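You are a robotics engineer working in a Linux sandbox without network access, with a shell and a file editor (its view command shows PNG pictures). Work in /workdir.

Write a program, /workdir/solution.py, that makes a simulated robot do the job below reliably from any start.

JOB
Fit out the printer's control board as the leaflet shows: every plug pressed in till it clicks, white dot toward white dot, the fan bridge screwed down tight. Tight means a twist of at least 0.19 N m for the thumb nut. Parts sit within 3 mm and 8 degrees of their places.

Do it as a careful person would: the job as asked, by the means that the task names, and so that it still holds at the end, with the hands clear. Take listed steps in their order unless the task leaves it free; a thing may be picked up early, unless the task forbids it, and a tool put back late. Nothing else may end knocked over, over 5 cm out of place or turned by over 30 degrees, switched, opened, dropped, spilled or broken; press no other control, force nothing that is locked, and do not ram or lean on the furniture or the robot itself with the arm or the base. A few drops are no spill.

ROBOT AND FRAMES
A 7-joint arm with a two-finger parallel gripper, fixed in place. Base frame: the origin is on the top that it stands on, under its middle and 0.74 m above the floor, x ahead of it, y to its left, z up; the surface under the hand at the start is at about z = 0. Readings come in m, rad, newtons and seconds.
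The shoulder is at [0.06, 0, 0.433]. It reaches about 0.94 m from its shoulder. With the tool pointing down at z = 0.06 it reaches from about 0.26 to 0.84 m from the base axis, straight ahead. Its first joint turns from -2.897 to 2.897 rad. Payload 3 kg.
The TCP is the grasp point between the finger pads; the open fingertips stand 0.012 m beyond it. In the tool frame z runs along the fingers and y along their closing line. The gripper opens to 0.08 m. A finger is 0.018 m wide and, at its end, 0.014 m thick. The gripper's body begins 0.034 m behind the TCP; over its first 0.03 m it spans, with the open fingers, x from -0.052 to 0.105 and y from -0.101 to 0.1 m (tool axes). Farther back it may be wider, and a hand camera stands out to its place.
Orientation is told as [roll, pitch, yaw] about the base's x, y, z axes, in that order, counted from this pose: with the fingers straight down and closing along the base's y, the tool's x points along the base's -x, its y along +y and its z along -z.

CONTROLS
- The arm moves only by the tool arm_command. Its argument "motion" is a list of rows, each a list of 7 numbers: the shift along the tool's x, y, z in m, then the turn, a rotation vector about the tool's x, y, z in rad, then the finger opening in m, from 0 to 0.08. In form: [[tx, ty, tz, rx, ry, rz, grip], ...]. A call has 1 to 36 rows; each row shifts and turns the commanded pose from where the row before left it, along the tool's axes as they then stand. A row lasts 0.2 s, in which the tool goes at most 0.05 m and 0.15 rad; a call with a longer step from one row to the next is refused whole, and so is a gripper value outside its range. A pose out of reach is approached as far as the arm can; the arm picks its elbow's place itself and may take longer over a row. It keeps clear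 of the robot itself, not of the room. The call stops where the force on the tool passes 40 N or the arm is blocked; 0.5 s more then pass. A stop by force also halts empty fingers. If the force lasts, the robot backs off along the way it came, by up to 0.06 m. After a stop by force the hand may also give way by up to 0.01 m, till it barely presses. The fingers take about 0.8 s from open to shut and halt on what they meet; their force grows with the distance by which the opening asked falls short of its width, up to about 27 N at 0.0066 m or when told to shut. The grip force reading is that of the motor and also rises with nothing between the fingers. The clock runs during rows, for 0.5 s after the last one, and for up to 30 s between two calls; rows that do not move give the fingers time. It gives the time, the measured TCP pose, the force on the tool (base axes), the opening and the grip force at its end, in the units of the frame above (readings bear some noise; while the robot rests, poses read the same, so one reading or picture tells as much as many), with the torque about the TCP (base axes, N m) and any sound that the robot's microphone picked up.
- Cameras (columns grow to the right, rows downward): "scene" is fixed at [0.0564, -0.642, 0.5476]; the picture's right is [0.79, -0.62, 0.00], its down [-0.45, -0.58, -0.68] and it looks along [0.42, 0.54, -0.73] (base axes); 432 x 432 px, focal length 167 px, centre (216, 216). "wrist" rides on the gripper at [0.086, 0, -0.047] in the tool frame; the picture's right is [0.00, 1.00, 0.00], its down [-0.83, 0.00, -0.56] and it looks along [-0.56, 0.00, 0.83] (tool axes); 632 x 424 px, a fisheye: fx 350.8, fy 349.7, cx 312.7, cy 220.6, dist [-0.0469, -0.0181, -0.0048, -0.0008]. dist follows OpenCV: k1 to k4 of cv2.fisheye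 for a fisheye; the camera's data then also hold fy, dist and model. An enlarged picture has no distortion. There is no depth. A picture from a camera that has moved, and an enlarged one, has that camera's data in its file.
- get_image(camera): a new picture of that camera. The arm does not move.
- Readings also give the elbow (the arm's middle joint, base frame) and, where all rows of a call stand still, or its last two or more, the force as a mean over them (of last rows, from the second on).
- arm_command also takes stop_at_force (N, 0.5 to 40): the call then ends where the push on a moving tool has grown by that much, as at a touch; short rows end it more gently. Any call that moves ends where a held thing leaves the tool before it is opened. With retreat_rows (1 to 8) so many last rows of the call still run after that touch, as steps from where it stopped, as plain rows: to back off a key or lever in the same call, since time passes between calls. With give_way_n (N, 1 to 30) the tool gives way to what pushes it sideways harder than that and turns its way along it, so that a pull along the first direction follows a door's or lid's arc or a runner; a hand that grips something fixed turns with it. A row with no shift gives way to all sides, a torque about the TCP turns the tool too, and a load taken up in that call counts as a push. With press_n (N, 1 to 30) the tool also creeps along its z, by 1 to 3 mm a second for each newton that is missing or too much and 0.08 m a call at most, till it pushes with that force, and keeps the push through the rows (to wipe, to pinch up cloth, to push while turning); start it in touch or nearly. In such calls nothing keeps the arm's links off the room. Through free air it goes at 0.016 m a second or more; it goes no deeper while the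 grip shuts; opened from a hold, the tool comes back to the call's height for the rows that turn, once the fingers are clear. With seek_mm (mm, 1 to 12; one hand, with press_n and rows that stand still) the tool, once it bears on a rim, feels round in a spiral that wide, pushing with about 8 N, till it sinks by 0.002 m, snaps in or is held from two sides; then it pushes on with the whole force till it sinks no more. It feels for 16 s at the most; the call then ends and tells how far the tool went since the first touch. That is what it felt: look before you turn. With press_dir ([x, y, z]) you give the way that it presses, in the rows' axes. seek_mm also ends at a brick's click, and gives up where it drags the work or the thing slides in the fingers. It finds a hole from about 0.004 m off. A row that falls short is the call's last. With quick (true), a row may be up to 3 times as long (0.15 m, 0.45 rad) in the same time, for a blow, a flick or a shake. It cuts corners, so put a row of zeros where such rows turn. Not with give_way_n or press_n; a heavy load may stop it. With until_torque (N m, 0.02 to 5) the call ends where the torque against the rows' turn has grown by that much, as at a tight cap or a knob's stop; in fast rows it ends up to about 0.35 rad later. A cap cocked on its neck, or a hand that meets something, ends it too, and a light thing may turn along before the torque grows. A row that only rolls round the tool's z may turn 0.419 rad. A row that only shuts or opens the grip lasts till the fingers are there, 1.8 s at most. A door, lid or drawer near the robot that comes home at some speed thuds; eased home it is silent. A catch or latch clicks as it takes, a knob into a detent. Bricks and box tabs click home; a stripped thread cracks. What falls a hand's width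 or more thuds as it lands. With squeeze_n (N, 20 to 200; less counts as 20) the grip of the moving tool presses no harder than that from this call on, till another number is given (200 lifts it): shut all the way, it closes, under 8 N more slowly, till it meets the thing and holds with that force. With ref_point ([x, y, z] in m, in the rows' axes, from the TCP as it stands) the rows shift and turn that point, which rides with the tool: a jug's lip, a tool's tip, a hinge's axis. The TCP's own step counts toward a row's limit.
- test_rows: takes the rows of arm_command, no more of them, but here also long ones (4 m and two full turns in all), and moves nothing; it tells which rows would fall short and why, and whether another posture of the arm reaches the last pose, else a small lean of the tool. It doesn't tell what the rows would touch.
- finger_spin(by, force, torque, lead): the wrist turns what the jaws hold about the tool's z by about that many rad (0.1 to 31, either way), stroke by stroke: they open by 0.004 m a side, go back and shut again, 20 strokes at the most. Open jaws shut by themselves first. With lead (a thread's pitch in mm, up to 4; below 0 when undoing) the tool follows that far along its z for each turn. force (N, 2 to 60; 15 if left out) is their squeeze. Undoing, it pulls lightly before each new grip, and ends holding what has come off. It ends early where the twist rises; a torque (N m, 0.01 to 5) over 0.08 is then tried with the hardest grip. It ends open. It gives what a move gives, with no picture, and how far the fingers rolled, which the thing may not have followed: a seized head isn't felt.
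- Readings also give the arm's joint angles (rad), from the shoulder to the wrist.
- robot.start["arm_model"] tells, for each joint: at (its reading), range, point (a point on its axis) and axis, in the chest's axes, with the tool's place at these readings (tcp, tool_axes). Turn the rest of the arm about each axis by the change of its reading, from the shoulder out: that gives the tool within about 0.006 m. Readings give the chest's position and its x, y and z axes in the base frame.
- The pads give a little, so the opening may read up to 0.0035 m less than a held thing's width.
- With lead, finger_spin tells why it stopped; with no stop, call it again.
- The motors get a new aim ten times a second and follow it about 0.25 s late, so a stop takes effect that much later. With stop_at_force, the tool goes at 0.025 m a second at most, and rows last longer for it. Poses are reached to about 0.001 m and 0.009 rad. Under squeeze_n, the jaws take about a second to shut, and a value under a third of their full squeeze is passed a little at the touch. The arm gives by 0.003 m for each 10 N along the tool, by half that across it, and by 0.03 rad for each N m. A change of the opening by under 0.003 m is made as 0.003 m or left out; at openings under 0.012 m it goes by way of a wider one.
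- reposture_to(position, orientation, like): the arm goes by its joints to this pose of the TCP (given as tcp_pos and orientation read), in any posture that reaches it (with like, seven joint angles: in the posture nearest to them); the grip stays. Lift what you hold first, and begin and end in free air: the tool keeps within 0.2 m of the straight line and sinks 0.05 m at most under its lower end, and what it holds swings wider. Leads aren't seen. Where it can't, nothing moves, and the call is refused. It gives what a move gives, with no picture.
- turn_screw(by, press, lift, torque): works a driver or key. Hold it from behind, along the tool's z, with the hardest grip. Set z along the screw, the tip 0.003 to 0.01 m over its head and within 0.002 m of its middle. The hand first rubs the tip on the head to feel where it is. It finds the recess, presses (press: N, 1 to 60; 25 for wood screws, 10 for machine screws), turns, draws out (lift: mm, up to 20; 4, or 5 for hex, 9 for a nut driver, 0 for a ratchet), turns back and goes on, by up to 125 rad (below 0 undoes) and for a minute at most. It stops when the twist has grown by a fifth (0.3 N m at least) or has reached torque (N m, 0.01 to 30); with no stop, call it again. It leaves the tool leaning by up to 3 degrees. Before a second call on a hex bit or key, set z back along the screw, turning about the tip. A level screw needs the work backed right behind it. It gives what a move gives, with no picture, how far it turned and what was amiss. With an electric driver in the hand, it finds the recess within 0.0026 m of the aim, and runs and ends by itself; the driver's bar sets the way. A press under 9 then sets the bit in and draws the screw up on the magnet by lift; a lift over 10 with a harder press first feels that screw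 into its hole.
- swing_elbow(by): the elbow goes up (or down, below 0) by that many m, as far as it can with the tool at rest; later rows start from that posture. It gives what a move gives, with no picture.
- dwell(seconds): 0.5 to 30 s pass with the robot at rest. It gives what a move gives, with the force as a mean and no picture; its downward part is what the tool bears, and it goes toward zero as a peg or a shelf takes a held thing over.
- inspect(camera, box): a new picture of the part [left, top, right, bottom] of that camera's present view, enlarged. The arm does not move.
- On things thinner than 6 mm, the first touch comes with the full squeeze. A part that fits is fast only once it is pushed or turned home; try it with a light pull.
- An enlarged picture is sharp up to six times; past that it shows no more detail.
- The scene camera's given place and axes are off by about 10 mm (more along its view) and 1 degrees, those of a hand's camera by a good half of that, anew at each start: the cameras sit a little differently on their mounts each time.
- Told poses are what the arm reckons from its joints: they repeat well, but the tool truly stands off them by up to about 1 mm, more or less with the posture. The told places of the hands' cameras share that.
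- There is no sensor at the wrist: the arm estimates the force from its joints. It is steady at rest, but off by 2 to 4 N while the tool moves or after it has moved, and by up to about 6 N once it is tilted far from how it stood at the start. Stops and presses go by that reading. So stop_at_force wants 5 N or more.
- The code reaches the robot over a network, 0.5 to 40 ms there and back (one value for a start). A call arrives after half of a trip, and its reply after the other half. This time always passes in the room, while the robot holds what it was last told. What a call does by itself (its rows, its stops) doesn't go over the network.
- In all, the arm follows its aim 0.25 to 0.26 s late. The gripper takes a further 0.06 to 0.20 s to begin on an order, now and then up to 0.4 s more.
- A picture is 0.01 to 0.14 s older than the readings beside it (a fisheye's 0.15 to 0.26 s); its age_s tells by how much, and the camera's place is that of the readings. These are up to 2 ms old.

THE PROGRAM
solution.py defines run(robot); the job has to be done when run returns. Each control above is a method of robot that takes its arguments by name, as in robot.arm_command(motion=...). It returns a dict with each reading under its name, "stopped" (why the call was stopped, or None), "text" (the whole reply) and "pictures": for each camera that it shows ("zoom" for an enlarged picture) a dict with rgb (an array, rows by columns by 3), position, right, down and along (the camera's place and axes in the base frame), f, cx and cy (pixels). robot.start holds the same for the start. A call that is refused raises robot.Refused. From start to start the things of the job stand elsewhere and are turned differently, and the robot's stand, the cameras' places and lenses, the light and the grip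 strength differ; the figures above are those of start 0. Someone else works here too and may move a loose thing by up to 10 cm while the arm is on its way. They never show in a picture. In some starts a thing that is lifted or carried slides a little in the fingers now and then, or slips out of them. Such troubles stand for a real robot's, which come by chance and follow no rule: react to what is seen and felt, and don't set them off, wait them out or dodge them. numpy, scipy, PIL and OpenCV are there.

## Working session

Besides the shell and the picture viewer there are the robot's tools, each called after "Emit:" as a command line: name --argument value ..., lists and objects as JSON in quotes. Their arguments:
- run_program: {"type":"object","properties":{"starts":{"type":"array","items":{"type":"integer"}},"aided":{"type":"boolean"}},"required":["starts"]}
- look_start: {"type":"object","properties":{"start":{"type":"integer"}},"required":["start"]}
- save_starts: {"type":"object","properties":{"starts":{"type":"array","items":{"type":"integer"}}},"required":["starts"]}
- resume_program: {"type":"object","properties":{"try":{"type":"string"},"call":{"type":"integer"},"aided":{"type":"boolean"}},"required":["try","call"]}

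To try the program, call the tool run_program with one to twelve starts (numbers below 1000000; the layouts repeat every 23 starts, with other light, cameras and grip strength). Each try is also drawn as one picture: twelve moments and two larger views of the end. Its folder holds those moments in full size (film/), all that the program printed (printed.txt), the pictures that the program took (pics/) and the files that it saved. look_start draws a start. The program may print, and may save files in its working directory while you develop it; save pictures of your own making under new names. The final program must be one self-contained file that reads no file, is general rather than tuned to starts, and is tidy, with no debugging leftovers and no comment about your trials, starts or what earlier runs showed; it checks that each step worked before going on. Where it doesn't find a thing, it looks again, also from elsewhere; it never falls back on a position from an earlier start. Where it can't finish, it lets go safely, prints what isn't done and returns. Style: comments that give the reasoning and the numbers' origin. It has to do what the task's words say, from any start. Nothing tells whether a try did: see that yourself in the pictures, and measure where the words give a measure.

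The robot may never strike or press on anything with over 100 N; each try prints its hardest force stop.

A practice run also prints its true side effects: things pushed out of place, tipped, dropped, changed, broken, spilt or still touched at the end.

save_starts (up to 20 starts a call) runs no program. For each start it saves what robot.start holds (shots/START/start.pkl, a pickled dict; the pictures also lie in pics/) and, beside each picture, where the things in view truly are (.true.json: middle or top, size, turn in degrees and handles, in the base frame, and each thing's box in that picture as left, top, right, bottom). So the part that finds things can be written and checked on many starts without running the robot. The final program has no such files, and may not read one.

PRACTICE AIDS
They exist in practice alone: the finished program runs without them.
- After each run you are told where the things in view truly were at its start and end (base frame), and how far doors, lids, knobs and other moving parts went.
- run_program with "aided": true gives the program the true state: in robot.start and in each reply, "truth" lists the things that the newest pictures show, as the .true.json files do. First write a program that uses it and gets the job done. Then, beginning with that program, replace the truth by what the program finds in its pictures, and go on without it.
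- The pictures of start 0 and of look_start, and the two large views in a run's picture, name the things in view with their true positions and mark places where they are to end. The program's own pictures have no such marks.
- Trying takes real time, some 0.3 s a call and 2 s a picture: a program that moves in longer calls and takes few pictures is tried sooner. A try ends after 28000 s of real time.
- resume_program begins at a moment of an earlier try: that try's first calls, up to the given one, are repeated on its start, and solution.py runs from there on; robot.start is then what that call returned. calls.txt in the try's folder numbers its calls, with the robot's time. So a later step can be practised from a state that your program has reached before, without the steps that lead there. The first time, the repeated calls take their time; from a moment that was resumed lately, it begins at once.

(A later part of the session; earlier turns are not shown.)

```bash
cd /workdir && cat src/p1_geom.py src/p2_kin.py src/p3_coll.py src/p4_things.py
```

```text
import copy
import functools
import itertools
import math

import cv2
import numpy as np
from scipy.optimize import least_squares
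from scipy.spatial import ConvexHull

# ----------------------------------------------------------------------------------------------
# Geometry. Lengths are in mm and poses are 4x4 matrices; metres appear only in robot calls.
# ----------------------------------------------------------------------------------------------

X, Y, Z = np.eye(3)
norm = np.linalg.norm


def unit(v):
    return v / (norm(v, axis=-1, keepdims=True) + 1e-12)


def turn(vector):
    """Rotation matrix of a rotation vector."""
    return cv2.Rodrigues(np.array(vector, float))[0]


def turn_vector(R):
    """Rotation vector of a rotation matrix (OpenCV rounds very small turns to none)."""
    if np.trace(R) > 3 - 1e-6:
        return np.array([R[2, 1] - R[1, 2], R[0, 2] - R[2, 0], R[1, 0] - R[0, 1]]) / 2
    return cv2.Rodrigues(np.array(R, float))[0].ravel()


def about(axis, degrees):
    return turn(np.asarray(axis) * math.radians(degrees))


def pose(R=np.eye(3), p=(0, 0, 0)):
    T = np.eye(4)
    T[:3, :3], T[:3, 3] = R, p
    return T


def inverse(T):
    return pose(T[:3, :3].T, -T[:3, :3].T @ T[:3, 3])


def apply(T, points):
    return np.asarray(points, float) @ T[:3, :3].T + T[:3, 3]


def shifted(T, by):
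    return pose(T[:3, :3], T[:3, 3] + by)


def nudged(T, step):
    """T shifted by step[:3] and turned about its own origin by step[3:], in the base's axes."""
    return pose(turn(step[3:]) @ T[:3, :3], T[:3, 3] + step[:3])


def step_between(A, B):
    """The step that nudges A to B."""
    return np.r_[B[:3, 3] - A[:3, 3], turn_vector(B[:3, :3] @ A[:3, :3].T)]


def apart(A, B):
    """Distance (mm) and angle (degrees) between two poses."""
    step = step_between(A, B)
    return norm(step[:3]), math.degrees(norm(step[3:]))


def heading(v):
    return math.degrees(math.atan2(v[1], v[0]))


def level(T, z=0.0):
    """T set upright at the height z."""
    return pose(swing(T[:3, 2], Z) @ T[:3, :3], (*T[:2, 3], z))


def angle_between(a, b):
    return math.degrees(math.acos(np.clip(unit(a) @ unit(b), -1, 1)))


def swing(a, b):
    """The smallest rotation that takes direction a to direction b."""
    axis = np.cross(a, b)
    if norm(axis) < 1e-9:
        axis = np.cross(a, np.eye(3)[np.argmin(abs(a))])
    return about(unit(axis), angle_between(a, b))


def outline(w, d, x=0.0, y=0.0, corner=0.0, key=0.0):
    """A w by d rectangle round (x, y); its corners cut by `corner`, the +x +y one by `key`."""
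    points = []
    for sx, sy in ((1, 1), (-1, 1), (-1, -1), (1, -1)):
        cut = key if key and sx == sy == 1 else corner
        points.append((x + sx * (w / 2 - cut), y + sy * d / 2))
        if cut:
            points.append((x + sx * w / 2, y + sy * (d / 2 - cut)))
    return np.array(points)


def circle(r, x=0.0, y=0.0, sides=24):
    a = np.arange(sides) * 2 * math.pi / sides
    return np.c_[x + r * np.cos(a), y + r * np.sin(a)]


def rounded(w, d, r):
    """A w by d rectangle with corners of radius r."""
    quarter = circle(r, w / 2 - r, d / 2 - r, 16)[:5]
    return np.vstack([quarter * signs for signs in itertools.product((-1, 1), repeat=2)])


def stack(*layers):
    """Corners of the convex solid spanned by (outline, height) layers."""
    return np.vstack([np.c_[xy, np.full(len(xy), z)] for xy, z in layers])


def prism(xy, z0, z1):
    return stack((xy, z0), (xy, z1))


def block(w, d, z0, z1, x=0.0, y=0.0, bevel=0.0):
    """A box, with all its edges bevelled if asked."""
    if not bevel:
        return prism(outline(w, d, x, y), z0, z1)
    end, side = outline(w - 2 * bevel, d - 2 * bevel, x, y), outline(w, d, x, y, bevel)
    return stack((end, z0), (side, z0 + bevel), (side, z1 - bevel), (end, z1))


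class Shape:
    """A thing made of (colour, corners) convex solids, with sample points along their edges.

    `fillers` are solids that hide and colour like the rest, but whose edges aren't looked for.
    """

    def __init__(self, solids, spacing=1.2, fillers=()):
        edged, solids = sum(len(corners) for _, corners in solids), [*solids, *fillers]
        self.colours = [colour for colour, _ in solids]
        self.corners = np.vstack([corners for _, corners in solids])
        self.spans, self.first_face, planes, samples = [], [], [], []
        first = 0
        for _, corners in solids:
            hull = ConvexHull(corners)
            self.spans.append(slice(first, first + len(corners)))
            self.first_face.append(len(planes))
            planes += list(np.unique(hull.equations.round(5), axis=0))
            for i, triangle in enumerate(hull.simplices):
                for k, j in enumerate(hull.neighbors[i]):
                    a, b = np.delete(triangle, k)
                    na, nb = hull.equations[i, :3], hull.equations[j, :3]
                    length = norm(corners[a] - corners[b])
                    if j > i and na @ nb < 0.9999 and length > 0.45 and first < edged:
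                        n = max(1, round(length / spacing))
                        samples += [(first + a, first + b, (m + 0.5) / n, *na, *nb) for m in range(n)]
            first += len(corners)
        samples = np.array(samples)
        self.planes = np.array(planes, np.float32)
        self.ends, self.share = samples[:, :2].astype(int), samples[:, 2:3]
        a, b = self.corners[self.ends[:, 0]], self.corners[self.ends[:, 1]]
        self.points, self.tangents = a + self.share * (b - a), unit(b - a)
        self.side_a, self.side_b = samples[:, 3:6], samples[:, 6:9]
        # Facets that meet at under 25 degrees stand for a round face: only its contour shows.
        self.sharp = (self.side_a * self.side_b).sum(1) < math.cos(math.radians(25))
        self.low, self.high = self.corners.min(0), self.corners.max(0)
        self.middle = (self.low + self.high) / 2

    def crossings(self, origins, directions):
        """Distances at which each ray enters and leaves each solid."""
        height = origins.astype(np.float32) @ self.planes[:, :3].T + self.planes[:, 3]
        rate = directions.astype(np.float32) @ self.planes[:, :3].T + np.float32(1e-9)
        t = -height / rate
        enter = np.maximum.reduceat(np.where(rate < 0, t, -np.inf), self.first_face, axis=1)
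        leave = np.minimum.reduceat(np.where(rate > 0, t, np.inf), self.first_face, axis=1)
        return enter, leave

    def hides(self, points, eye):
        enter, leave = self.crossings(points, unit(eye - points))
        return (leave - np.maximum(enter, 0) > 0.05).any(1)

    def first_hit(self, origins, directions):
        """Index of the solid that each ray meets first, or -1."""
        enter, leave = self.crossings(origins, directions)
        enter[leave <= enter] = np.inf
        return np.where(np.isfinite(enter).any(1), enter.argmin(1), -1)

    def facing_edges(self, eye):
        sight = eye - self.points
        a, b = (sight * self.side_a).sum(1) > 0, (sight * self.side_b).sum(1) > 0
        return np.flatnonzero(np.where(self.sharp, a | b, a ^ b))
# ----------------------------------------------------------------------------------------------
# The arm's kinematics
# ----------------------------------------------------------------------------------------------

# Link vectors of robot.start["arm_model"] with all joints turned back to zero. There the joint
# axes are z, y, z, y, z, y, z and the tool's axes are the base's.
SHOULDER = np.array([60.0, 0, 433])
UPPER_ARM = np.array([82.5, 0, 316])
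FOREARM = np.array([-82.5, 0, 384])
WRIST_TO_TCP = np.array([-88.0, 0, 207])
JOINT_LOW = np.array([-2.862, -1.728, -2.862, 0.105, -2.862, -0.576, -3.648])
JOINT_HIGH = np.array([2.862, 1.728, 2.862, 3.037, 2.862, 3.124, 2.077])
FINGERS_DOWN = np.diag([-1.0, 1, -1])


def _spin(angles, i, j):
    R = np.zeros(np.shape(angles) + (3, 3))
    R[..., 3 - i - j, 3 - i - j] = 1
    R[..., i, i] = R[..., j, j] = np.cos(angles)
    R[..., j, i] = np.sin(angles)
    R[..., i, j] = -R[..., j, i]
    return R


def spin_y(angles):
    return _spin(angles, 2, 0)


def spin_z(angles):
    return _spin(angles, 0, 1)


def forward(q):
    """Tool pose, elbow and wrist for joint angles q."""
    R = spin_z(q[0]) @ spin_y(q[1]) @ spin_z(q[2])
    elbow = SHOULDER + R @ UPPER_ARM
    R = R @ spin_y(q[3])
    wrist = elbow + R @ FOREARM
    R = R @ spin_z(q[4]) @ spin_y(q[5])
    return pose(R @ spin_z(q[6]), wrist + R @ WRIST_TO_TCP), elbow, wrist


_ROLLS = np.arange(JOINT_LOW[6] + 0.03, JOINT_HIGH[6] - 0.02, 0.04)
_UNROLL = spin_z(-_ROLLS)


def postures(T):
    """All joint postures that reach the tool pose T, in closed form for each last-joint angle."""
    R6 = T[:3, :3] @ _UNROLL
    v6 = (T[:3, 3] - SHOULDER) @ R6 - WRIST_TO_TCP      # shoulder to wrist, in link 6's axes
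    upper, fore = norm(UPPER_ARM), norm(FOREARM)
    bend = ((v6 ** 2).sum(1) - upper ** 2 - fore ** 2) / (2 * upper * fore)
    stretched = math.asin(UPPER_ARM[0] / upper) - math.asin(FOREARM[0] / fore)
    q4 = stretched + np.arccos(np.clip(bend, -1, 1))
    v4 = UPPER_ARM @ spin_y(q4) + FOREARM               # the same line in the forearm's axes
    ratio = v4[:, 2] / np.hypot(v6[:, 0], v6[:, 2])
    i = np.repeat(np.flatnonzero((abs(bend) < 1) & (abs(ratio) < 1)), 2)
    if not len(i):
        return np.zeros((0, 7))
    R6, v6, q4, v4 = R6[i], v6[i], q4[i], v4[i]
    q6 = np.resize([1, -1], len(i)) * np.arccos(ratio[i]) - np.arctan2(v6[:, 0], v6[:, 2])
    v5 = np.einsum("nij,nj->ni", spin_y(q6), v6)
    q5 = np.arctan2(0, v4[:, 0]) - np.arctan2(v5[:, 1], v5[:, 0])
    R3 = R6 @ spin_y(-q6) @ spin_z(-q5) @ spin_y(-q4)
    q = np.c_[np.arctan2(R3[:, 1, 2], R3[:, 0, 2]), np.arccos(np.clip(R3[:, 2, 2], -1, 1)),
              np.arctan2(R3[:, 2, 1], -R3[:, 2, 0]), q4, q5, q6, _ROLLS[i]]
    q = np.vstack([q, q * [1, -1, 1, 1, 1, 1, 1] + [math.pi, 0, math.pi, 0, 0, 0, 0]])
    q[:, :6] = (q[:, :6] + math.pi) % (2 * math.pi) - math.pi
    return q[((q > JOINT_LOW + 0.02) & (q < JOINT_HIGH - 0.02)).all(1)]


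def strain(q):
    """How awkward a posture is: joints near their stops, the arm stretched, the elbow swung out."""
    room = np.minimum(q - JOINT_LOW, JOINT_HIGH - q)
    return (3 * (np.maximum(1 - room / 0.35, 0) ** 2).sum(-1)
            + 3 * np.maximum((1.0 - q[..., 3]) / 0.5, 0) ** 2
            + 0.5 * q[..., 2] ** 2 + 0.15 * q[..., 4] ** 2)
# ----------------------------------------------------------------------------------------------
# Clearance between the robot and the room. A box is a row: centre, axes (by columns), half
# sizes, and a padding all round.
# ----------------------------------------------------------------------------------------------

def box(low, high, padding=0.0, T=np.eye(4)):
    low, high = np.array(low, float), np.array(high, float)
    return np.r_[apply(T, (low + high) / 2), T[:3, :3].ravel(), abs(high - low) / 2, padding]


def placed(boxes, T):
    out = boxes.copy()
    out[:, :3] = apply(T, boxes[:, :3])
    out[:, 3:12] = (T[:3, :3] @ boxes[:, 3:12].reshape(-1, 3, 3)).reshape(-1, 9)
    return out


def gap(first, second, enough=25.0):
    """The smallest gap between two sets of boxes, by separating axes; at most `enough`."""
    A, B = first[:, 3:12].reshape(-1, 3, 3), second[:, 3:12].reshape(-1, 3, 3)
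    A2, B2 = A * first[:, None, 12:15], B * second[:, None, 12:15]
    rough = (abs(first[:, None, :3] - second[:, :3]) - abs(A2).sum(2)[:, None] - abs(B2).sum(2)).max(2)
    padding = first[:, None, 15] + second[:, 15]
    i, j = np.nonzero(rough - padding < enough)
    if not len(i):
        return enough
    a, b = A[i].transpose(0, 2, 1), B[j].transpose(0, 2, 1)
    between = first[i, :3] - second[j, :3]
    crossed = np.cross(a[:, :, None], b[:, None]).reshape(-1, 9, 3) + 1e-6 * a[:, :1]
    axes = unit(np.concatenate([a, b, crossed, between[:, None] + 1e-6], 1))
    gaps = abs(axes @ between[..., None])[..., 0] - abs(axes @ np.concatenate([A2[i], B2[j]], 2)).sum(2)
    return min(enough, (gaps.max(1) - padding[i, j]).min())


# The hand in the tool frame, measured in enlarged side views of it.
TIP, FINGER_HALF = 12.3, 9.3
HAND = np.array([
    box((-21, -102, -52), (21, 102, -34), 2), box((-26, -103, -75), (26, 103, -52), 2),
    box((-32, -104, -126), (32, 104, -75), 2),
    box((-52, -17, -83), (-26, 17, -45), 2),                                # block opposite the camera
    box((-12, -13, -12), (12, 13, 12), 2, pose(about(Y, -34.3), (92, 0, -66))),   # camera
    box((26, -7, -100), (85, 7, -68), 2),                                   # its bracket
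    box((-25, -85, -150), (25, 85, -120), 20), box((0, 0, -245), (0, 0, -170), 54)])

# The table; the plate that the arm stands on, which overhangs it; the arm's own trunk.
TABLE = np.array([box((-2000, -2000, -100), (2000, 2000, 0))])
STAND = np.array([box((-300, -130, 72), (147, 222, 103), 4), box((-300, -95, 0), (100, 185, 72)),
                  box((-20, 0, 100), (60, 0, 170), 75), box((60, 0, 100), (60, 0, 440), 75)])


def fingers(opening, closed=None):
    """The fingers at this opening, or all that they sweep in closing from there to `closed`."""
    inner, outer = (opening if closed is None else closed) / 2, opening / 2
    steps = ((FINGER_HALF, 14.5, -8, TIP), (10.5, 21, -18, -8), (10.5, 27, -34, -18))
    return np.array([[0, side * (inner + outer + thick) / 2, (z0 + z1) / 2, *np.eye(3).ravel(),
                      half, (outer + thick - inner) / 2, (z1 - z0) / 2, 0]
                     for half, thick, z0, z1 in steps for side in (-1, 1)])


def forearm(q):
    """The tool pose for joint angles q, and boxes round the forearm and the wrist's cross joint."""
    T, elbow, wrist = forward(q)
    across = unit(np.cross(T[:3, 2], T[:3, 3] - wrist))
    along = unit(elbow - wrist - across * ((elbow - wrist) @ across))
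    frame = pose(np.c_[np.cross(across, along), across, along], wrist)
    return T, np.array([box((0, -70, 0), (0, 70, 130), 58, frame), box((0, 0, 130), (0, 0, 390), 85, frame)])
# ----------------------------------------------------------------------------------------------
# The things of the job. All sizes were measured by fitting these models to enlarged pictures.
# A part's frame: the middle of its underside, z up as it is fitted, its white dot toward +y.
# ----------------------------------------------------------------------------------------------

class Kind:
    """A kind of part.

    `blocks` are (w, d, z0, z1, y, axes): its bulk, and the axes along which fingers may close on
    each piece. `turns` are the turns about z that leave it the same. `lean` is how far from
    upright it may be let go on the table and still settle upright, about half its tipping angle.
    `mark` is the pose of its white dot.
    """

    def __init__(self, name, main, solids, blocks, turns=(0,), lean=0, mark=None, fillers=(), spacing=1.0):
        self.name, self.main, self.blocks, self.turns, self.lean = name, main, blocks, turns, lean
        self.mark = mark
        self.shape = Shape(solids + ([] if mark is None else [dot(mark)]), spacing, fillers)
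        self.boxes = np.array([box((-w / 2, y - d / 2, z0), (w / 2, y + d / 2, z1)) for w, d, z0, z1, y, _ in blocks])
        self.height = self.shape.high[2]
        self.radius = norm(self.shape.high - self.shape.low) / 2
        self.round = len(turns) > 2


def keyed_foot(w, d, height, key):
    side = outline(w, d, key=key)
    return stack((outline(w - 1.6, d - 1.6, key=key - 0.5), 0), (side, 0.8), (side, height))


def dot(T):
    return "white", apply(T, prism(circle(1.5, sides=12), 0, 0.1))


def driver(name, colour):
    return Kind(name, colour,
                [("black", keyed_foot(12.4, 19, 8, 3)), ("purple", block(16.5, 25, 8, 9.6, bevel=0.3)),
                 (colour, block(13.2, 13.7, 9.6, 11.7, 0, -1)),
                 *[(colour, block(1.4, 13.6, 11.7, 22.9, x, -1)) for x in (-5.75, 5.75)]],
                [(12.4, 19, 0, 8, 0, ""), (16.5, 25, 8, 9.6, 0, "xy"), (13.2, 13.7, 9.6, 22.9, -1, "xy")],
                lean=13, mark=pose(p=(5.4, 9.6, 9.6)), fillers=[(colour, block(11.5, 13.4, 11.7, 22.8, 0, -1))])


def fuse(name, colour):
    blades = [stack((outline(0.3, 3.5, 0, y), 0), (outline(1.2, 5.2, 0, y), 0.7), (outline(1.2, 5.2, 0, y), 6.7))
              for y in (-4.6, 4.6)]
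    return Kind(name, colour, [(colour, block(5.3, 19, 6.7, 19, bevel=0.7)), *[("white", b) for b in blades]],
                [(1.2, 14.4, 0, 6.7, 0, ""), (5.3, 19, 6.7, 19, 0, "xy")], turns=(0, 180))


ANY_TURN = tuple(range(0, 360, 15))
BLUE, GOLD = driver("blue driver", "blue"), driver("gold driver", "yellow")
RED, YELLOW = fuse("red fuse", "red"), fuse("yellow fuse", "yellow")
GREEN = Kind("green plug", "green",
             [("green", keyed_foot(12, 9, 7.9, 2.5)), ("green", block(15, 15, 7.9, 21.8, bevel=0.8)),
              *[("black", block(4.6, 0.1, 10.8, 16.9, x, -7.55)) for x in (-3.6, 3.6)]],
             [(12, 9, 0, 7.9, 0, ""), (15, 15, 7.9, 21.8, 0, "xy")], lean=10, mark=pose(p=(5, 5, 21.8)))
RELAY = Kind("relay", "orange",
             [("black", keyed_foot(12, 16, 5.9, 3)), ("orange", block(17, 22, 5.9, 23.8, bevel=0.8))],
             [(12, 16, 0, 5.9, 0, ""), (17, 22, 5.9, 23.8, 0, "xy")], lean=10, mark=pose(p=(5.5, 8, 23.8)))
RADIO = Kind("wireless module", "blue",
             [("black", keyed_foot(6, 19, 7.9, 2)), ("blue", block(1.6, 24, 7.9, 39.9)),
              ("white", block(2.6, 21.2, 10.2, 29.4, -2.0, bevel=0.5)), ("black", block(2.6, 20.2, 10.4, 29.4, 2.0)),
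              *[("yellow", block(0.1, 1.2, 32, 38, -0.85, y)) for y in np.arange(-8.6, 4, 3)]],
             [(6, 19, 0, 7.9, 0, ""), (1.6, 24, 7.9, 39.9, 0, "y"), (6.7, 21.2, 10.2, 29.4, 0, "x")],
             mark=pose(about(Y, -90), (-0.8, 9, 36)))
STICK = Kind("firmware stick", "teal",
             [("white", block(4.4, 12.1, 0, 12.4)),
              ("teal", stack((rounded(8.3, 18, 3), 12.4), (rounded(8.3, 18, 3), 40.4), (rounded(5.3, 15, 1.5), 42)))],
             [(4.4, 12.1, 0, 12.4, 0, ""), (8.3, 18, 12.4, 42, 0, "xy")], turns=(0, 180))
SPACER = Kind("spacer", "white",
              [("white", stack((circle(7.4), 0), (circle(8), 0.6), (circle(8), 33.4), (circle(7.4), 34))),
               ("any", prism(circle(3.3), -0.03, 34.03))], [(16, 16, 0, 34, 0, "y")], ANY_TURN, lean=12)
NUT = Kind("thumb nut", "yellow",
           [("yellow", prism(circle(12.4), 5, 14)), ("any", prism(circle(3.35), -0.03, 14.03))],
           [(14, 14, 0, 5, 0, ""), (24.6, 24.6, 5, 14, 0, "y")], ANY_TURN, lean=20,
           fillers=[("yellow", prism(circle(7), 0, 5))])
BRIDGE = Kind("fan bridge", "orange",
              [("orange", block(220, 44, 0, 4)), *[("any", prism(circle(3.45, x, 0, 12), -0.03, 4.03)) for x in (-96, 96)],
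               *[("black", prism(rounded(40, 40, 3) + [x, 0], 4, 14)) for x in (-46, 0, 46)],
               *[("white", prism(circle(8.2, x, 0, 16), 14, 14.03)) for x in (-46, 0, 46)]],
              [(220, 44, 0, 4, 0, "y"), (132, 40, 4, 14, 0, "y")], turns=(0, 180), lean=20, spacing=2)
KINDS = (BLUE, GOLD, GREEN, RED, YELLOW, RELAY, RADIO, STICK, SPACER, BRIDGE, NUT)

# The board's frame: the middle of the circuit board's top, x along it, y toward the leaflet.
BOARD_TOP = 9.8
POSTS = ((-96, 35), (96, 35))
POST_TOP = 45.4
SOCKETS = [  # plug, x, y, opening w and d, height; in the leaflet's order (its steps 2 to 7)
    *[(BLUE, x, 35, 13.05, 19.6, 7.4) for x in (-64, -32, 0, 32)], (GOLD, 64, 35, 13.05, 19.6, 7.4),
    *[(GREEN, x, -40, 12.6, 9.6, 7.4) for x in (-92, -66, -40)],
    (RED, -12, -40, 1.8, 15, 6.3), (YELLOW, 10, -40, 1.8, 15, 6.3), (RELAY, 38, -40, 12.6, 16.6, 5.4),
    (RADIO, 68, -40, 6.6, 19.6, 7.4), (STICK, 94, -40, 5, 12.5, 10.5)]


def board_model():
    solids = [("pcb", block(220, 140, -1.6, 0))]
    boxes = [box((-110, -70, -6), (110, 70, 0)), box((-129, -87, -10), (129, 87, -5.7)),
             box((-105, -8, 0), (-83, 2, 8)), box((-71, 61, 0), (71, 68, 6))]
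    for kind, x, y, w, d, h in SOCKETS:
        wall = 1.5 if kind is STICK else 2
        profile = ((wall, 0), (wall, h), (1, h), (0, h - 1), (0, 0))    # with the 1 mm lead-in
        solids += [("any", stack(*[(outline(w + 2 * out, d + 2 * out, x, y)[[k - 1, k]], z) for out, z in profile]))
                   for k in range(4)]
        boxes.append(box((x - w / 2 - wall, y - d / 2 - wall, 0), (x + w / 2 + wall, y + d / 2 + wall, h)))
        if len(kind.turns) == 1:
            solids.append(dot(pose(p=(x + w / 2 + 2.7, y + d / 2 + 6.2, -0.05))))
    solids += [("any", block(12.7, 6.3, 0, 6, x, 64.5)) for x in range(-64, 65, 32)]
    solids += [("any", prism(circle(4, x, -3, 16), 0, 7.8)) for x in (-100, -88)]
    for x, y in POSTS:
        thread, tip = circle(3.05, x, y, 16), circle(2.2, x, y, 16)
        solids += [("any", prism(circle(2.8, x, y, 16), 0, 35.4)),
                   ("any", stack((thread, 35.4), (thread, 45.1), (tip, POST_TOP)))]
        boxes.append(box((x - 3, y - 3, 0), (x + 3, y + 3, POST_TOP)))
    return Shape(solids, 1.6, [("any", block(258, 174, -9.8, -5.8))]), np.array(boxes)


BOARD, BOARD_BOXES = board_model()


def holder_model(pockets):
    """A 6 mm tray with pockets (x, y, w, d) whose walls stand 4.5 mm high."""
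    solids = [("white", block(w, d, 6, 10.5, x, y)) for x, y, w, d in pockets]
    solids.append(("white", prism(rounded(188, 128, 8), 0, 6)))
    return Shape(solids, 2.5), np.array([box(corners.min(0), corners.max(0)) for _, corners in solids])


DRIVER_HOLDER = holder_model([(x, y, 17.6, 24.2) for x in (-60, 0, 60) for y in (-35, 35)])
PLUG_HOLDER = holder_model([*[(x, 35, 17.2, 14.2) for x in (-69, -22, 25)], (70, 35, 11.2, 24.2),
                            (-69.5, -35, 6.2, 19.4), (-24, -35, 6.2, 19.4), (46, -35, 9.5, 17.2)])

# The leaflet is a card folded like a roof; its frame is the middle of its front foot.
LEAFLET_HALF, LEAFLET_RIDGE, LEAFLET_BACK = 209, np.array([0, 147, 265]), 190
LEAFLET = Shape([("white", np.array([side * LEAFLET_HALF * X + corner for side in (-1, 1)
                                     for corner in (0 * Y, LEAFLET_RIDGE, LEAFLET_BACK * Y)]))], 6)
LEAFLET_BOXES = np.array([
    box((-LEAFLET_HALF, 0, 0), (LEAFLET_HALF, 0, norm(LEAFLET_RIDGE - foot)), 6, pose(swing(Z, LEAFLET_RIDGE - foot), foot))
    for foot in np.outer(np.linspace(0, LEAFLET_BACK, 4), Y)])


@functools.lru_cache
def finger_shape(opening):
    """The fingers as they hide things from the wrist camera (tool frame)."""
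    solids = []
    for side in (-1, 1):
        y = side * (opening / 2 + 7)
        solids += [("any", block(19, 15, -7, 12.8, 0, y)),
                   ("any", stack((outline(21, 10, 0, y + side * 4), -7), (outline(23, 18, 0, y + side * 13), -34)))]
    return Shape(solids, spacing=50)


def pad_shape(opening):
    """The black finger pads as the wrist camera sees them; a filler covers their grooved faces."""
    return Shape([("black", block(17.6, 9.37, -4.75, 10.73, 0, side * (opening / 2 + 4.685))) for side in (-1, 1)], 0.6,
                 [("any", block(18, 2, -5, 11, 0, side * (opening / 2 + 0.7))) for side in (-1, 1)])
```

```bash
cd /workdir && cat src/p5_view.py src/p6_find.py
```

```text
# ----------------------------------------------------------------------------------------------
# Pictures, and fitting a shape's edges to them
# ----------------------------------------------------------------------------------------------

class View:
    """A picture with its camera. `mount` corrects the told camera pose, `gains` its colours."""

    def __init__(self, picture, mount=np.eye(4), gains=None):
        self.rgb = np.ascontiguousarray(picture["rgb"], np.uint8)
        u, _, vt = np.linalg.svd(np.array([picture[k] for k in ("right", "down", "along")]).T)
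        self.told = pose(u @ vt, 1000 * np.array(picture["position"]))
        self.f = np.array([picture["f"], picture.get("fy", picture["f"])])
        self.centre = np.array([picture["cx"], picture["cy"]])
        self.dist = picture.get("dist")
        self.screens = []           # (shape, pose) of things that may hide what is looked for
        self.gains = white_balance(self.rgb) if gains is None else gains
        self.smooth = cv2.GaussianBlur(self.rgb * self.gains, (0, 0), 0.7)
        self.size = np.array(self.rgb.shape[1::-1])
        self.remount(mount)

    def remount(self, mount):
        self.T = self.told @ mount
        self.eye = self.T[:3, 3]

    def _stretch(self, angle):
        return 1 + sum(k * angle ** (2 * i + 2) for i, k in enumerate(self.dist))

    def project(self, points):
        q = (np.asarray(points) - self.eye) @ self.T[:3, :3]
        if self.dist is None:
            return self.centre + self.f * q[..., :2] / np.maximum(q[..., 2:], 1e-3)
        r = norm(q[..., :2], axis=-1, keepdims=True) + 1e-9
        angle = np.arctan2(r, q[..., 2:])
        return self.centre + self.f * q[..., :2] / r * angle * self._stretch(np.minimum(angle, 1.2))

    def rays(self, pixels):
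        q = (np.asarray(pixels, float) - self.centre) / self.f
        depth = np.ones_like(q[..., :1])
        if self.dist is not None:
            angle = r = norm(q, axis=-1, keepdims=True) + 1e-9
            for _ in range(12):
                angle = r / self._stretch(np.minimum(angle, 1.2))
            q, depth = q / r * np.sin(angle), np.cos(angle)
        return unit(np.concatenate([q, depth], -1)) @ self.T[:3, :3].T

    def on_level(self, pixels, z):
        """Where the rays through these pixels meet the level z."""
        rays = self.rays(pixels)
        return self.eye + rays * (z - self.eye[2]) / np.minimum(rays[..., 2:], -1e-3)

    def shows(self, points, border=3):
        """Which points are inside the picture and not behind a screen."""
        u = self.project(points)
        seen = ((u >= border) & (u < self.size - border)).all(-1)
        for shape, T in self.screens:
            back = inverse(T)
            seen[seen] = ~shape.hides(apply(back, points[seen]), apply(back, self.eye))
        return seen

    def shadow(self, shape, T, grown=0):
        """Mask of the pixels that the shape covers, grown by so many pixels."""
        mask = np.zeros(self.size[::-1], np.uint8)
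        for span in shape.spans:
            corners = apply(T, shape.corners[span])
            # Points between the corners too, as the fisheye bends straight edges.
            between = [corners + share * (corners[:, None] - corners) for share in (0.15, 0.3, 0.5)]
            points = np.reshape(between, (-1, 3)) if len(corners) <= 8 else corners
            points = points[(points - self.eye) @ self.T[:3, 2] > 5]
            if len(points) > 2:
                polygon = cv2.convexHull(self.project(points).round().astype(np.int32))
                cv2.fillConvexPoly(mask, polygon, 1)
                cv2.polylines(mask, [polygon], True, 1, 1 + 2 * grown)
        return mask > 0

    def open(self):
        """Mask of the pixels that no screen covers, within the lens's circle."""
        mask = np.ones(self.size[::-1], bool)
        if self.dist is not None:
            rows, columns = np.indices(mask.shape)
            mask = np.hypot(columns - self.centre[0], rows - self.centre[1]) < 0.95 * self.f[0]
        for shape, T in self.screens:
            mask &= ~self.shadow(shape, T, 3)
        return mask

    def masks(self):
        return colour_masks(self.smooth)

    def votes(self, points, colour):
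        """For each point: 1 where the picture has that colour, -1 where another, 0 where unseen."""
        pixels = self.project(points).round()
        inside = np.clip(pixels, 0, self.size - 1).astype(int)
        at = inside[..., 1], inside[..., 0]
        return ((pixels == inside).all(-1) & self.open[at]) * (2 * self.masks[colour][at].astype(np.int8) - 1)

    def tensor(self):
        """Colour gradient products (xx, xy, yy), in units of the picture's grain."""
        # The root lets edges between dark faces count about as much as bright ones.
        image = cv2.GaussianBlur(np.sqrt(self.rgb.astype(np.float32) + 12), (0, 0), 0.9)
        gx, gy = cv2.Sobel(image, cv2.CV_32F, 1, 0), cv2.Sobel(image, cv2.CV_32F, 0, 1)
        add = np.ones((1, 3), np.float32)
        products = cv2.merge([cv2.transform(p, add) for p in (gx * gx, gx * gy, gy * gy)])
        grain = np.percentile(products[::5, ::5, 0] + products[::5, ::5, 2], 40)
        return products / np.float32(grain + 0.03)

    def edges_near(self, pixels, normals, sigma):
        """Along each normal: the offset of the picture's edge nearby, and how sure it is (0..1)."""
        reach = int(2.5 * sigma) + 2
        offsets = np.arange(-reach, reach + 1, dtype=np.float32)
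        normals = normals.astype(np.float32)
        grid = pixels[:, None].astype(np.float32) + offsets[:, None] * normals[:, None]
        xx, xy, yy = cv2.split(cv2.remap(self.tensor, grid, None, cv2.INTER_LINEAR))
        nx, ny = normals[:, :1], normals[:, 1:]
        across = np.maximum(nx * nx * xx + 2 * nx * ny * xy + ny * ny * yy, 0)
        # An edge that runs over 25 degrees off the model's counts for nothing.
        power = np.maximum(across - 4.6 * (xx + yy - across), 0)[:, 1:-1]
        r = np.sqrt(across)
        left, here, right = r[:, :-2], r[:, 1:-1], r[:, 2:]
        peak = (here >= left) & (here > right)
        at = offsets[1:-1] + peak * 0.5 * (right - left) / np.maximum(2 * here - left - right, 1e-6)
        weight = peak * power / (power + 12) * np.exp(-0.5 * (at / sigma) ** 2)
        sharpened = weight * weight
        return (sharpened * at).sum(1) / (sharpened.sum(1) + 1e-9), weight.max(1)


def shown_edges(shape, T, view):
    eye = apply(inverse(T), view.eye)
    index = shape.facing_edges(eye)
    index = index[view.shows(apply(T, shape.points[index]))]
    return index[~shape.hides(shape.points[index], eye)]


def match_edges(shape, T, view, index, sigma):
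    """Look for the edge samples `index` within about sigma mm of where the pose T puts them.

    Gives their places, the direction across each edge as the camera sees it, how far along that
    direction the picture has the edge (mm), and how sure that is.
    """
    points = apply(T, shape.points[index])
    sight = points - view.eye
    across = unit(np.cross(sight, shape.tangents[index] @ T[:3, :3].T))
    pixels = view.project(points)
    normals = unit(across @ view.T[:3, :2])
    scale = np.maximum(((view.project(points + 0.1 * across) - pixels) * normals).sum(1) * 10, 0.1)
    offset, sure = view.edges_near(pixels, normals, max(1.0, sigma * float(np.median(scale))))
    return points, across, offset / scale, sure


def slide(shape, T, view, reach, depth=0):
    """Shift T to where most of its edges show: up to `reach` mm across the line of sight, `depth` along it."""
    index = shown_edges(shape, T, view)
    if len(index) < 12:
        return T
    index = index[::1 + len(index) // 200]
    points = apply(T, shape.points[index])
    nx, ny = unit(np.cross(points - view.eye, shape.tangents[index] @ T[:3, :3].T) @ view.T[:3, :2]).T
    sight = swing(Z, points.mean(0) - view.eye)
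    pixels = view.project(points)
    rates = view.project(points + sight.T[:, None]) - pixels
    steps = np.linspace(-reach, reach, 31)
    shifts = np.array(list(itertools.product(steps, steps, np.unique(np.linspace(-depth, depth, 7)))))
    grid = (pixels + np.tensordot(shifts, rates, 1)).astype(np.float32)
    pitch = norm(rates[0], axis=1).mean() * reach / 15
    strength = view.tensor[..., :1] + view.tensor[..., 2:]
    field = cv2.GaussianBlur(view.tensor / (strength + 25), (0, 0), max(0.5, 0.6 * pitch))
    xx, xy, yy = cv2.split(cv2.remap(field, grid, None, cv2.INTER_LINEAR))
    across = xx @ (nx * nx) + 2 * xy @ (nx * ny) + yy @ (ny * ny)
    return shifted(T, sight @ shifts[(2 * across - (xx + yy).sum(1)).argmax()])


def fit(shape, T, views, sigmas, prior=None):
    """Move the pose T till the shape's edges lie on those of the pictures.

    The search narrows through `sigmas` (mm). `prior` is a pose and a 6x6 weight that holds the
    fit to it where the pictures tell little. Each camera but the last may shift a little, as told
    places scatter by some 0.3 mm. Gives the pose and the share of edges found.
    """
    size = 3 + 3 * len(views)
    slips, score = np.zeros((len(views), 3)), 0.0
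    for i, sigma in enumerate(sigmas):
        if i % 3 == 0:
            shown = [shown_edges(shape, T, view) for view in views]
        H, g, found = np.zeros((size + 3, size + 3)), np.zeros(size + 3), []
        for k, (view, index) in enumerate(zip(views, shown)):
            if len(index):
                points, across, offset, sure = match_edges(shape, shifted(T, slips[k]), view, index, sigma)
                J = np.c_[across, np.cross(points - T[:3, 3], across), across]
                columns = np.r_[0:6, 6 + 3 * k:9 + 3 * k]
                H[np.ix_(columns, columns)] += J.T @ (J * sure[:, None])
                g[columns] += J.T @ (sure * offset)
                found.append(sure)
        if sum(map(len, found)) < 12:
            return T, 0.0
        H[6:, 6:] += 8 * np.eye(size - 3)
        g[6:] -= 8 * slips.ravel()
        if prior:
            H[:6, :6] += prior[1]
            g[:6] += prior[1] @ step_between(T, prior[0])
        # While matches are loose, damping keeps the badly seen directions from running away.
        H[:6, :6] += np.diag([1, 1, 1, 100, 100, 100]) * (0.01 + 2 * min(sigma, 1) ** 2)
        step = np.linalg.solve(H[:size, :size], g[:size])
        T, score = nudged(T, step[:6]), float(np.concatenate(found).mean())
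        slips[:-1] += step[6:].reshape(-1, 3)
    return T, score
# ----------------------------------------------------------------------------------------------
# Colours, and finding a part's pose with no first guess
# ----------------------------------------------------------------------------------------------

# Hue (degrees), its tolerance and the least saturation of the colours, once the picture is
# balanced so that the table has TABLE_COLOUR. The table has the heat sinks' hue, but is paler.
TABLE_COLOUR = np.array([100.0, 121, 142])
HUES = {"blue": (220, 18, 0.52), "purple": (272, 26, 0.3), "yellow": (47, 15, 0.32),
        "orange": (20, 11, 0.35), "red": (353, 15, 0.22), "green": (128, 22, 0.2),
        "teal": (177, 13, 0.3), "pcb": (138, 32, 0.2)}


def white_balance(rgb):
    """A camera's colour gains, from a wide picture: the table is the bluest large thing in it."""
    pixels = cv2.blur(np.array(rgb, np.float32), (3, 3))[::3, ::3].reshape(-1, 3)
    pixels = pixels[pixels.min(1) > 35]
    blueness = pixels[:, 2] / pixels[:, 0]
    table = np.median(pixels[abs(np.log(blueness / np.percentile(blueness, 90))) < 0.12], axis=0)
    return (TABLE_COLOUR / table * table[1] / TABLE_COLOUR[1]).astype(np.float32)


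def colour_masks(rgb):
    """Masks of the named colours in a balanced picture."""
    rgb = rgb.astype(np.float32) + 0.5
    hue, saturation, value = cv2.split(cv2.cvtColor(rgb, cv2.COLOR_RGB2HSV))
    tinted = value * saturation > 11
    masks = {name: (abs((hue - middle + 180) % 360 - 180) < span) & (saturation > least) & tinted
             for name, (middle, span, least) in HUES.items()}
    plain = ~np.any(list(masks.values()), axis=0)
    masks["table"] = plain & (rgb[..., 2] > 1.15 * rgb[..., 0]) & (abs(hue - 208) < 30) & (value > 32)
    masks["black"] = plain & ~masks["table"] & (value < 95)
    masks["white"] = plain & ~masks["table"] & (value > 65)
    return masks


def place_flat(views, tests, low, high, frame=np.eye(4)):
    """Where a large thing stands: the pose on the table that best passes colour tests.

    A test is (points, colour, weight); x, y and the turn are tried between `low` and `high` in
    `frame`, at random and then ever nearer the best. Gives the pose and its score.
    """
    def score(trials):
        R, total = frame[:3, :3] @ spin_z(np.radians(trials[:, 2])), 0
        for points, colour, weight in tests:
            points = points @ R.transpose(0, 2, 1) + apply(frame, trials * [1, 1, 0])[:, None]
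            votes = sum(view.votes(points, colour) for view in views)
            total = total + weight * (votes > 0).mean(1)
        return total

    random = np.random.default_rng(0)
    trials, spread = random.uniform(low, high, (12000, 3)), (np.array(high) - low) / 25
    for _ in range(7):
        best = trials[np.argsort(-score(trials))[:60]]
        trials = np.vstack([best, np.repeat(best, 15, axis=0) + random.normal(size=(900, 3)) * spread])
        spread = spread * 0.6
    return frame @ pose(about(Z, best[0, 2]), best[0] * [1, 1, 0]), score(best[:1])[0]


def rim(w, d, z, count=7):
    """Points round a w by d rectangle."""
    corners = outline(w, d)
    return stack(*[(corners + share * (np.roll(corners, 1, 0) - corners), z) for share in np.arange(count) / count])


def sight_board(views, near, within):
    tests = [(np.vstack([rim(205, 125, 10, 5), rim(120, 20, 10, 3)]), "pcb", 0.6), (rim(240, 160, 5, 5), "pcb", -0.2),
             (rim(290, 205, 0, 5), "table", 0.2)]
    return place_flat(views, tests, (*(near[:2] - within), 0), (*(near[:2] + within), 180))


def sight_leaflet(views, board):
    def face(half, shares):
        return np.array([share * LEAFLET_RIDGE + x * X for x in half for share in shares])

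    inside = np.vstack([face(np.linspace(-200, 200, 13), [0.015, 0.07]), face((-202, -185, 185, 202), (0.15, 0.3, 0.5))])
    outside = np.vstack([face(np.linspace(-200, 200, 13), [0]) - 5 * Y, face((-217, 217), (0.02, 0.08, 0.15, 0.25))])
    tests = [(inside, "white", 0.3), (inside, "table", -0.7), (outside, "table", 0.7)]
    return place_flat(views, tests, (-300, 90, -45), (300, 400, 45), level(board))


def sight_holder(views, board, side):
    inside = np.vstack([rim(180, 120, 6), rim(140, 90, 6, 3)])
    tests = [(inside, "white", 0.6), (inside, "table", -0.6), (rim(198, 138, 0), "table", 0.4)]
    return place_flat(views, tests, (side * 290 - 110, -160, -40), (side * 290 + 110, 160, 40), level(board))


def sphere(n):
    """n directions spread evenly."""
    z = 1 - (2 * np.arange(n) + 1) / n
    a = np.arange(n) * math.pi * (3 - math.sqrt(5))
    return np.c_[np.sqrt(1 - z * z) * np.cos(a), np.sqrt(1 - z * z) * np.sin(a), z]


@functools.cache
class Gallery:
    """Small colour-label pictures of a shape from all sides, centred on its main colour."""

    SIZE = 40

    def __init__(self, kind):
        self.shape = shape = kind.shape
        main = kind.main
        self.colours = sorted(set(shape.colours) - {"any"}, key=lambda name: (name != main, name))
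        self.pitch = 1.2 * norm(shape.high - shape.low) / self.SIZE
        steps = (np.arange(self.SIZE) - (self.SIZE - 1) / 2) * self.pitch
        self.grid = np.stack([*np.meshgrid(steps, steps), np.zeros((self.SIZE,) * 2)], -1).reshape(-1, 3)
        self.sides = [swing(Z, direction) for direction in sphere(260)]
        self.anchors, pictures = [], []
        for R in self.sides:
            anchor = shape.middle
            for _ in range(2):
                origins = anchor + self.grid @ R.T
                labels = self.labels(origins, np.tile(R[:, 2], (len(origins), 1)))
                centred, anchor = anchor, origins[labels[0]].mean(0) if labels[0].any() else anchor
            self.anchors.append(centred)
            pictures.append(labels.ravel())
        self.pictures = np.array(pictures, np.float32)

    def labels(self, origins, directions):
        names = np.array(self.shape.colours + [""])[self.shape.first_hit(origins, directions)]
        return np.array([names == name for name in self.colours])

    def sampled(self, view, points):
        """The view's colours at these points, as labels() gives the shape's."""
        pixels = view.project(points).astype(np.float32).reshape(-1, self.SIZE ** 2, 2)
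        masks = colour_masks(cv2.remap(view.smooth, pixels, None, cv2.INTER_LINEAR))
        return np.stack([masks[name] for name in self.colours], 1)

    def guesses(self, view, centre, count):
        """The most different poses that explain the blob of the main colour round `centre`."""
        frames = [swing(Z, centre - view.eye) @ about(Z, a) for a in range(0, 360, 8)]
        seen = self.sampled(view, centre + np.array([self.grid @ F.T for F in frames]))
        weight = np.where(np.arange(len(self.colours)) == 0, 1, 0.6)[:, None].astype(np.float32)
        scores = self.pictures @ ((seen - np.float32(0.5)) * weight).reshape(len(frames), -1).T
        found = []
        for flat in np.argsort(-scores, axis=None)[:600]:
            i, j = divmod(flat, len(frames))
            R = frames[j] @ self.sides[i].T
            if all(np.trace(R.T @ T[:3, :3]) < 1 + 2 * math.cos(math.radians(22)) for T in found):
                found.append(pose(R, centre - R @ self.anchors[i]))
                if len(found) == count:
                    break
        return found

    def agreement(self, T, view):
        """How well the shape at T explains the view's colours (0..1)."""
        centre = apply(T, self.shape.middle)
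        points = centre + self.grid @ swing(Z, centre - view.eye).T
        shown = view.shows(points)
        want = self.labels(apply(inverse(T), points), unit(points - view.eye) @ T[:3, :3]) & shown
        seen = self.sampled(view, points)[0] & shown
        return (want & seen).sum() / max((want.any(0) | seen[0]).sum(), 1)


def mark_seen(kind, T, view):
    """1 if the part's white dot shows where the pose T puts it, -1 if it ought to but doesn't, else 0."""
    if kind.mark is None:
        return 0
    mark = T @ kind.mark
    spot = apply(mark, [0.2 * Z])
    if (unit(view.eye - spot[0]) @ mark[:3, 2] < 0.25 or not view.shows(spot)[0]
            or kind.shape.hides(apply(inverse(T), spot), apply(inverse(T), view.eye))[0]):
        return 0
    points = apply(mark, stack((circle(0.7, sides=12), 0), (circle(2.4, sides=12), 0)))
    palest = cv2.remap(view.smooth, view.project(points)[None].astype(np.float32), None, cv2.INTER_LINEAR)[0].min(1)
    return 1 if np.median(palest[:12]) > 1.25 * np.median(palest[12:]) + 8 else -1


COARSE, FINE = (1.5, 1.2, 1, 0.8, 0.6, 0.5), (0.5, 0.4, 0.3, 0.2, 0.15, 0.15)


def rated_fit(kind, T, view, sigmas, hold=0.02):
    """Fit a part, and rate it by its edges, its colours and its dot: about 1.5 for a sure match."""
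    T, edges = fit(kind.shape, T, [view], sigmas, (T, np.diag([1, 1, 1, 100, 100, 100]) * hold))
    return edges + Gallery(kind).agreement(T, view) + 0.08 * mark_seen(kind, T, view), T


def best_first(results):
    return sorted(results, key=lambda result: -result[0])


def recognise(kind, view, point, floor):
    """Rating and pose of the best match of this kind near a point, resting at about the height `floor`."""
    rows, columns = np.nonzero((view.masks[kind.main] & view.open)[::2, ::2])
    spots = view.on_level(2 * np.c_[columns, rows], point[2])
    for _ in range(3):
        near = norm(spots - point, axis=1) < 1.1 * kind.radius
        if near.sum() < 10:
            return 0.0, None
        point = spots[near].mean(0)
    guesses = Gallery(kind).guesses(view, point, 4 if kind.round else 9)
    if kind.round:
        guesses.append(pose(p=point - kind.shape.middle))
    sight, results = point - view.eye, []
    for T in guesses:
        T = shifted(T, sight * (floor - apply(T, kind.shape.corners)[:, 2].min()) / sight[2])
        results.append(rated_fit(kind, T, view, COARSE))
    results = best_first(rated_fit(kind, T, view, FINE) for _, T in best_first(results)[:3])
    # Only small things tell a plug's sides apart, so these get a trial of their own.
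    turns = () if kind.mark is None else (90, 180, 270) if kind is GREEN else (180,)
    results += [rated_fit(kind, results[0][1] @ pose(about(Z, a)), view, COARSE[3:] + FINE) for a in turns]
    return best_first(results)[0]
```

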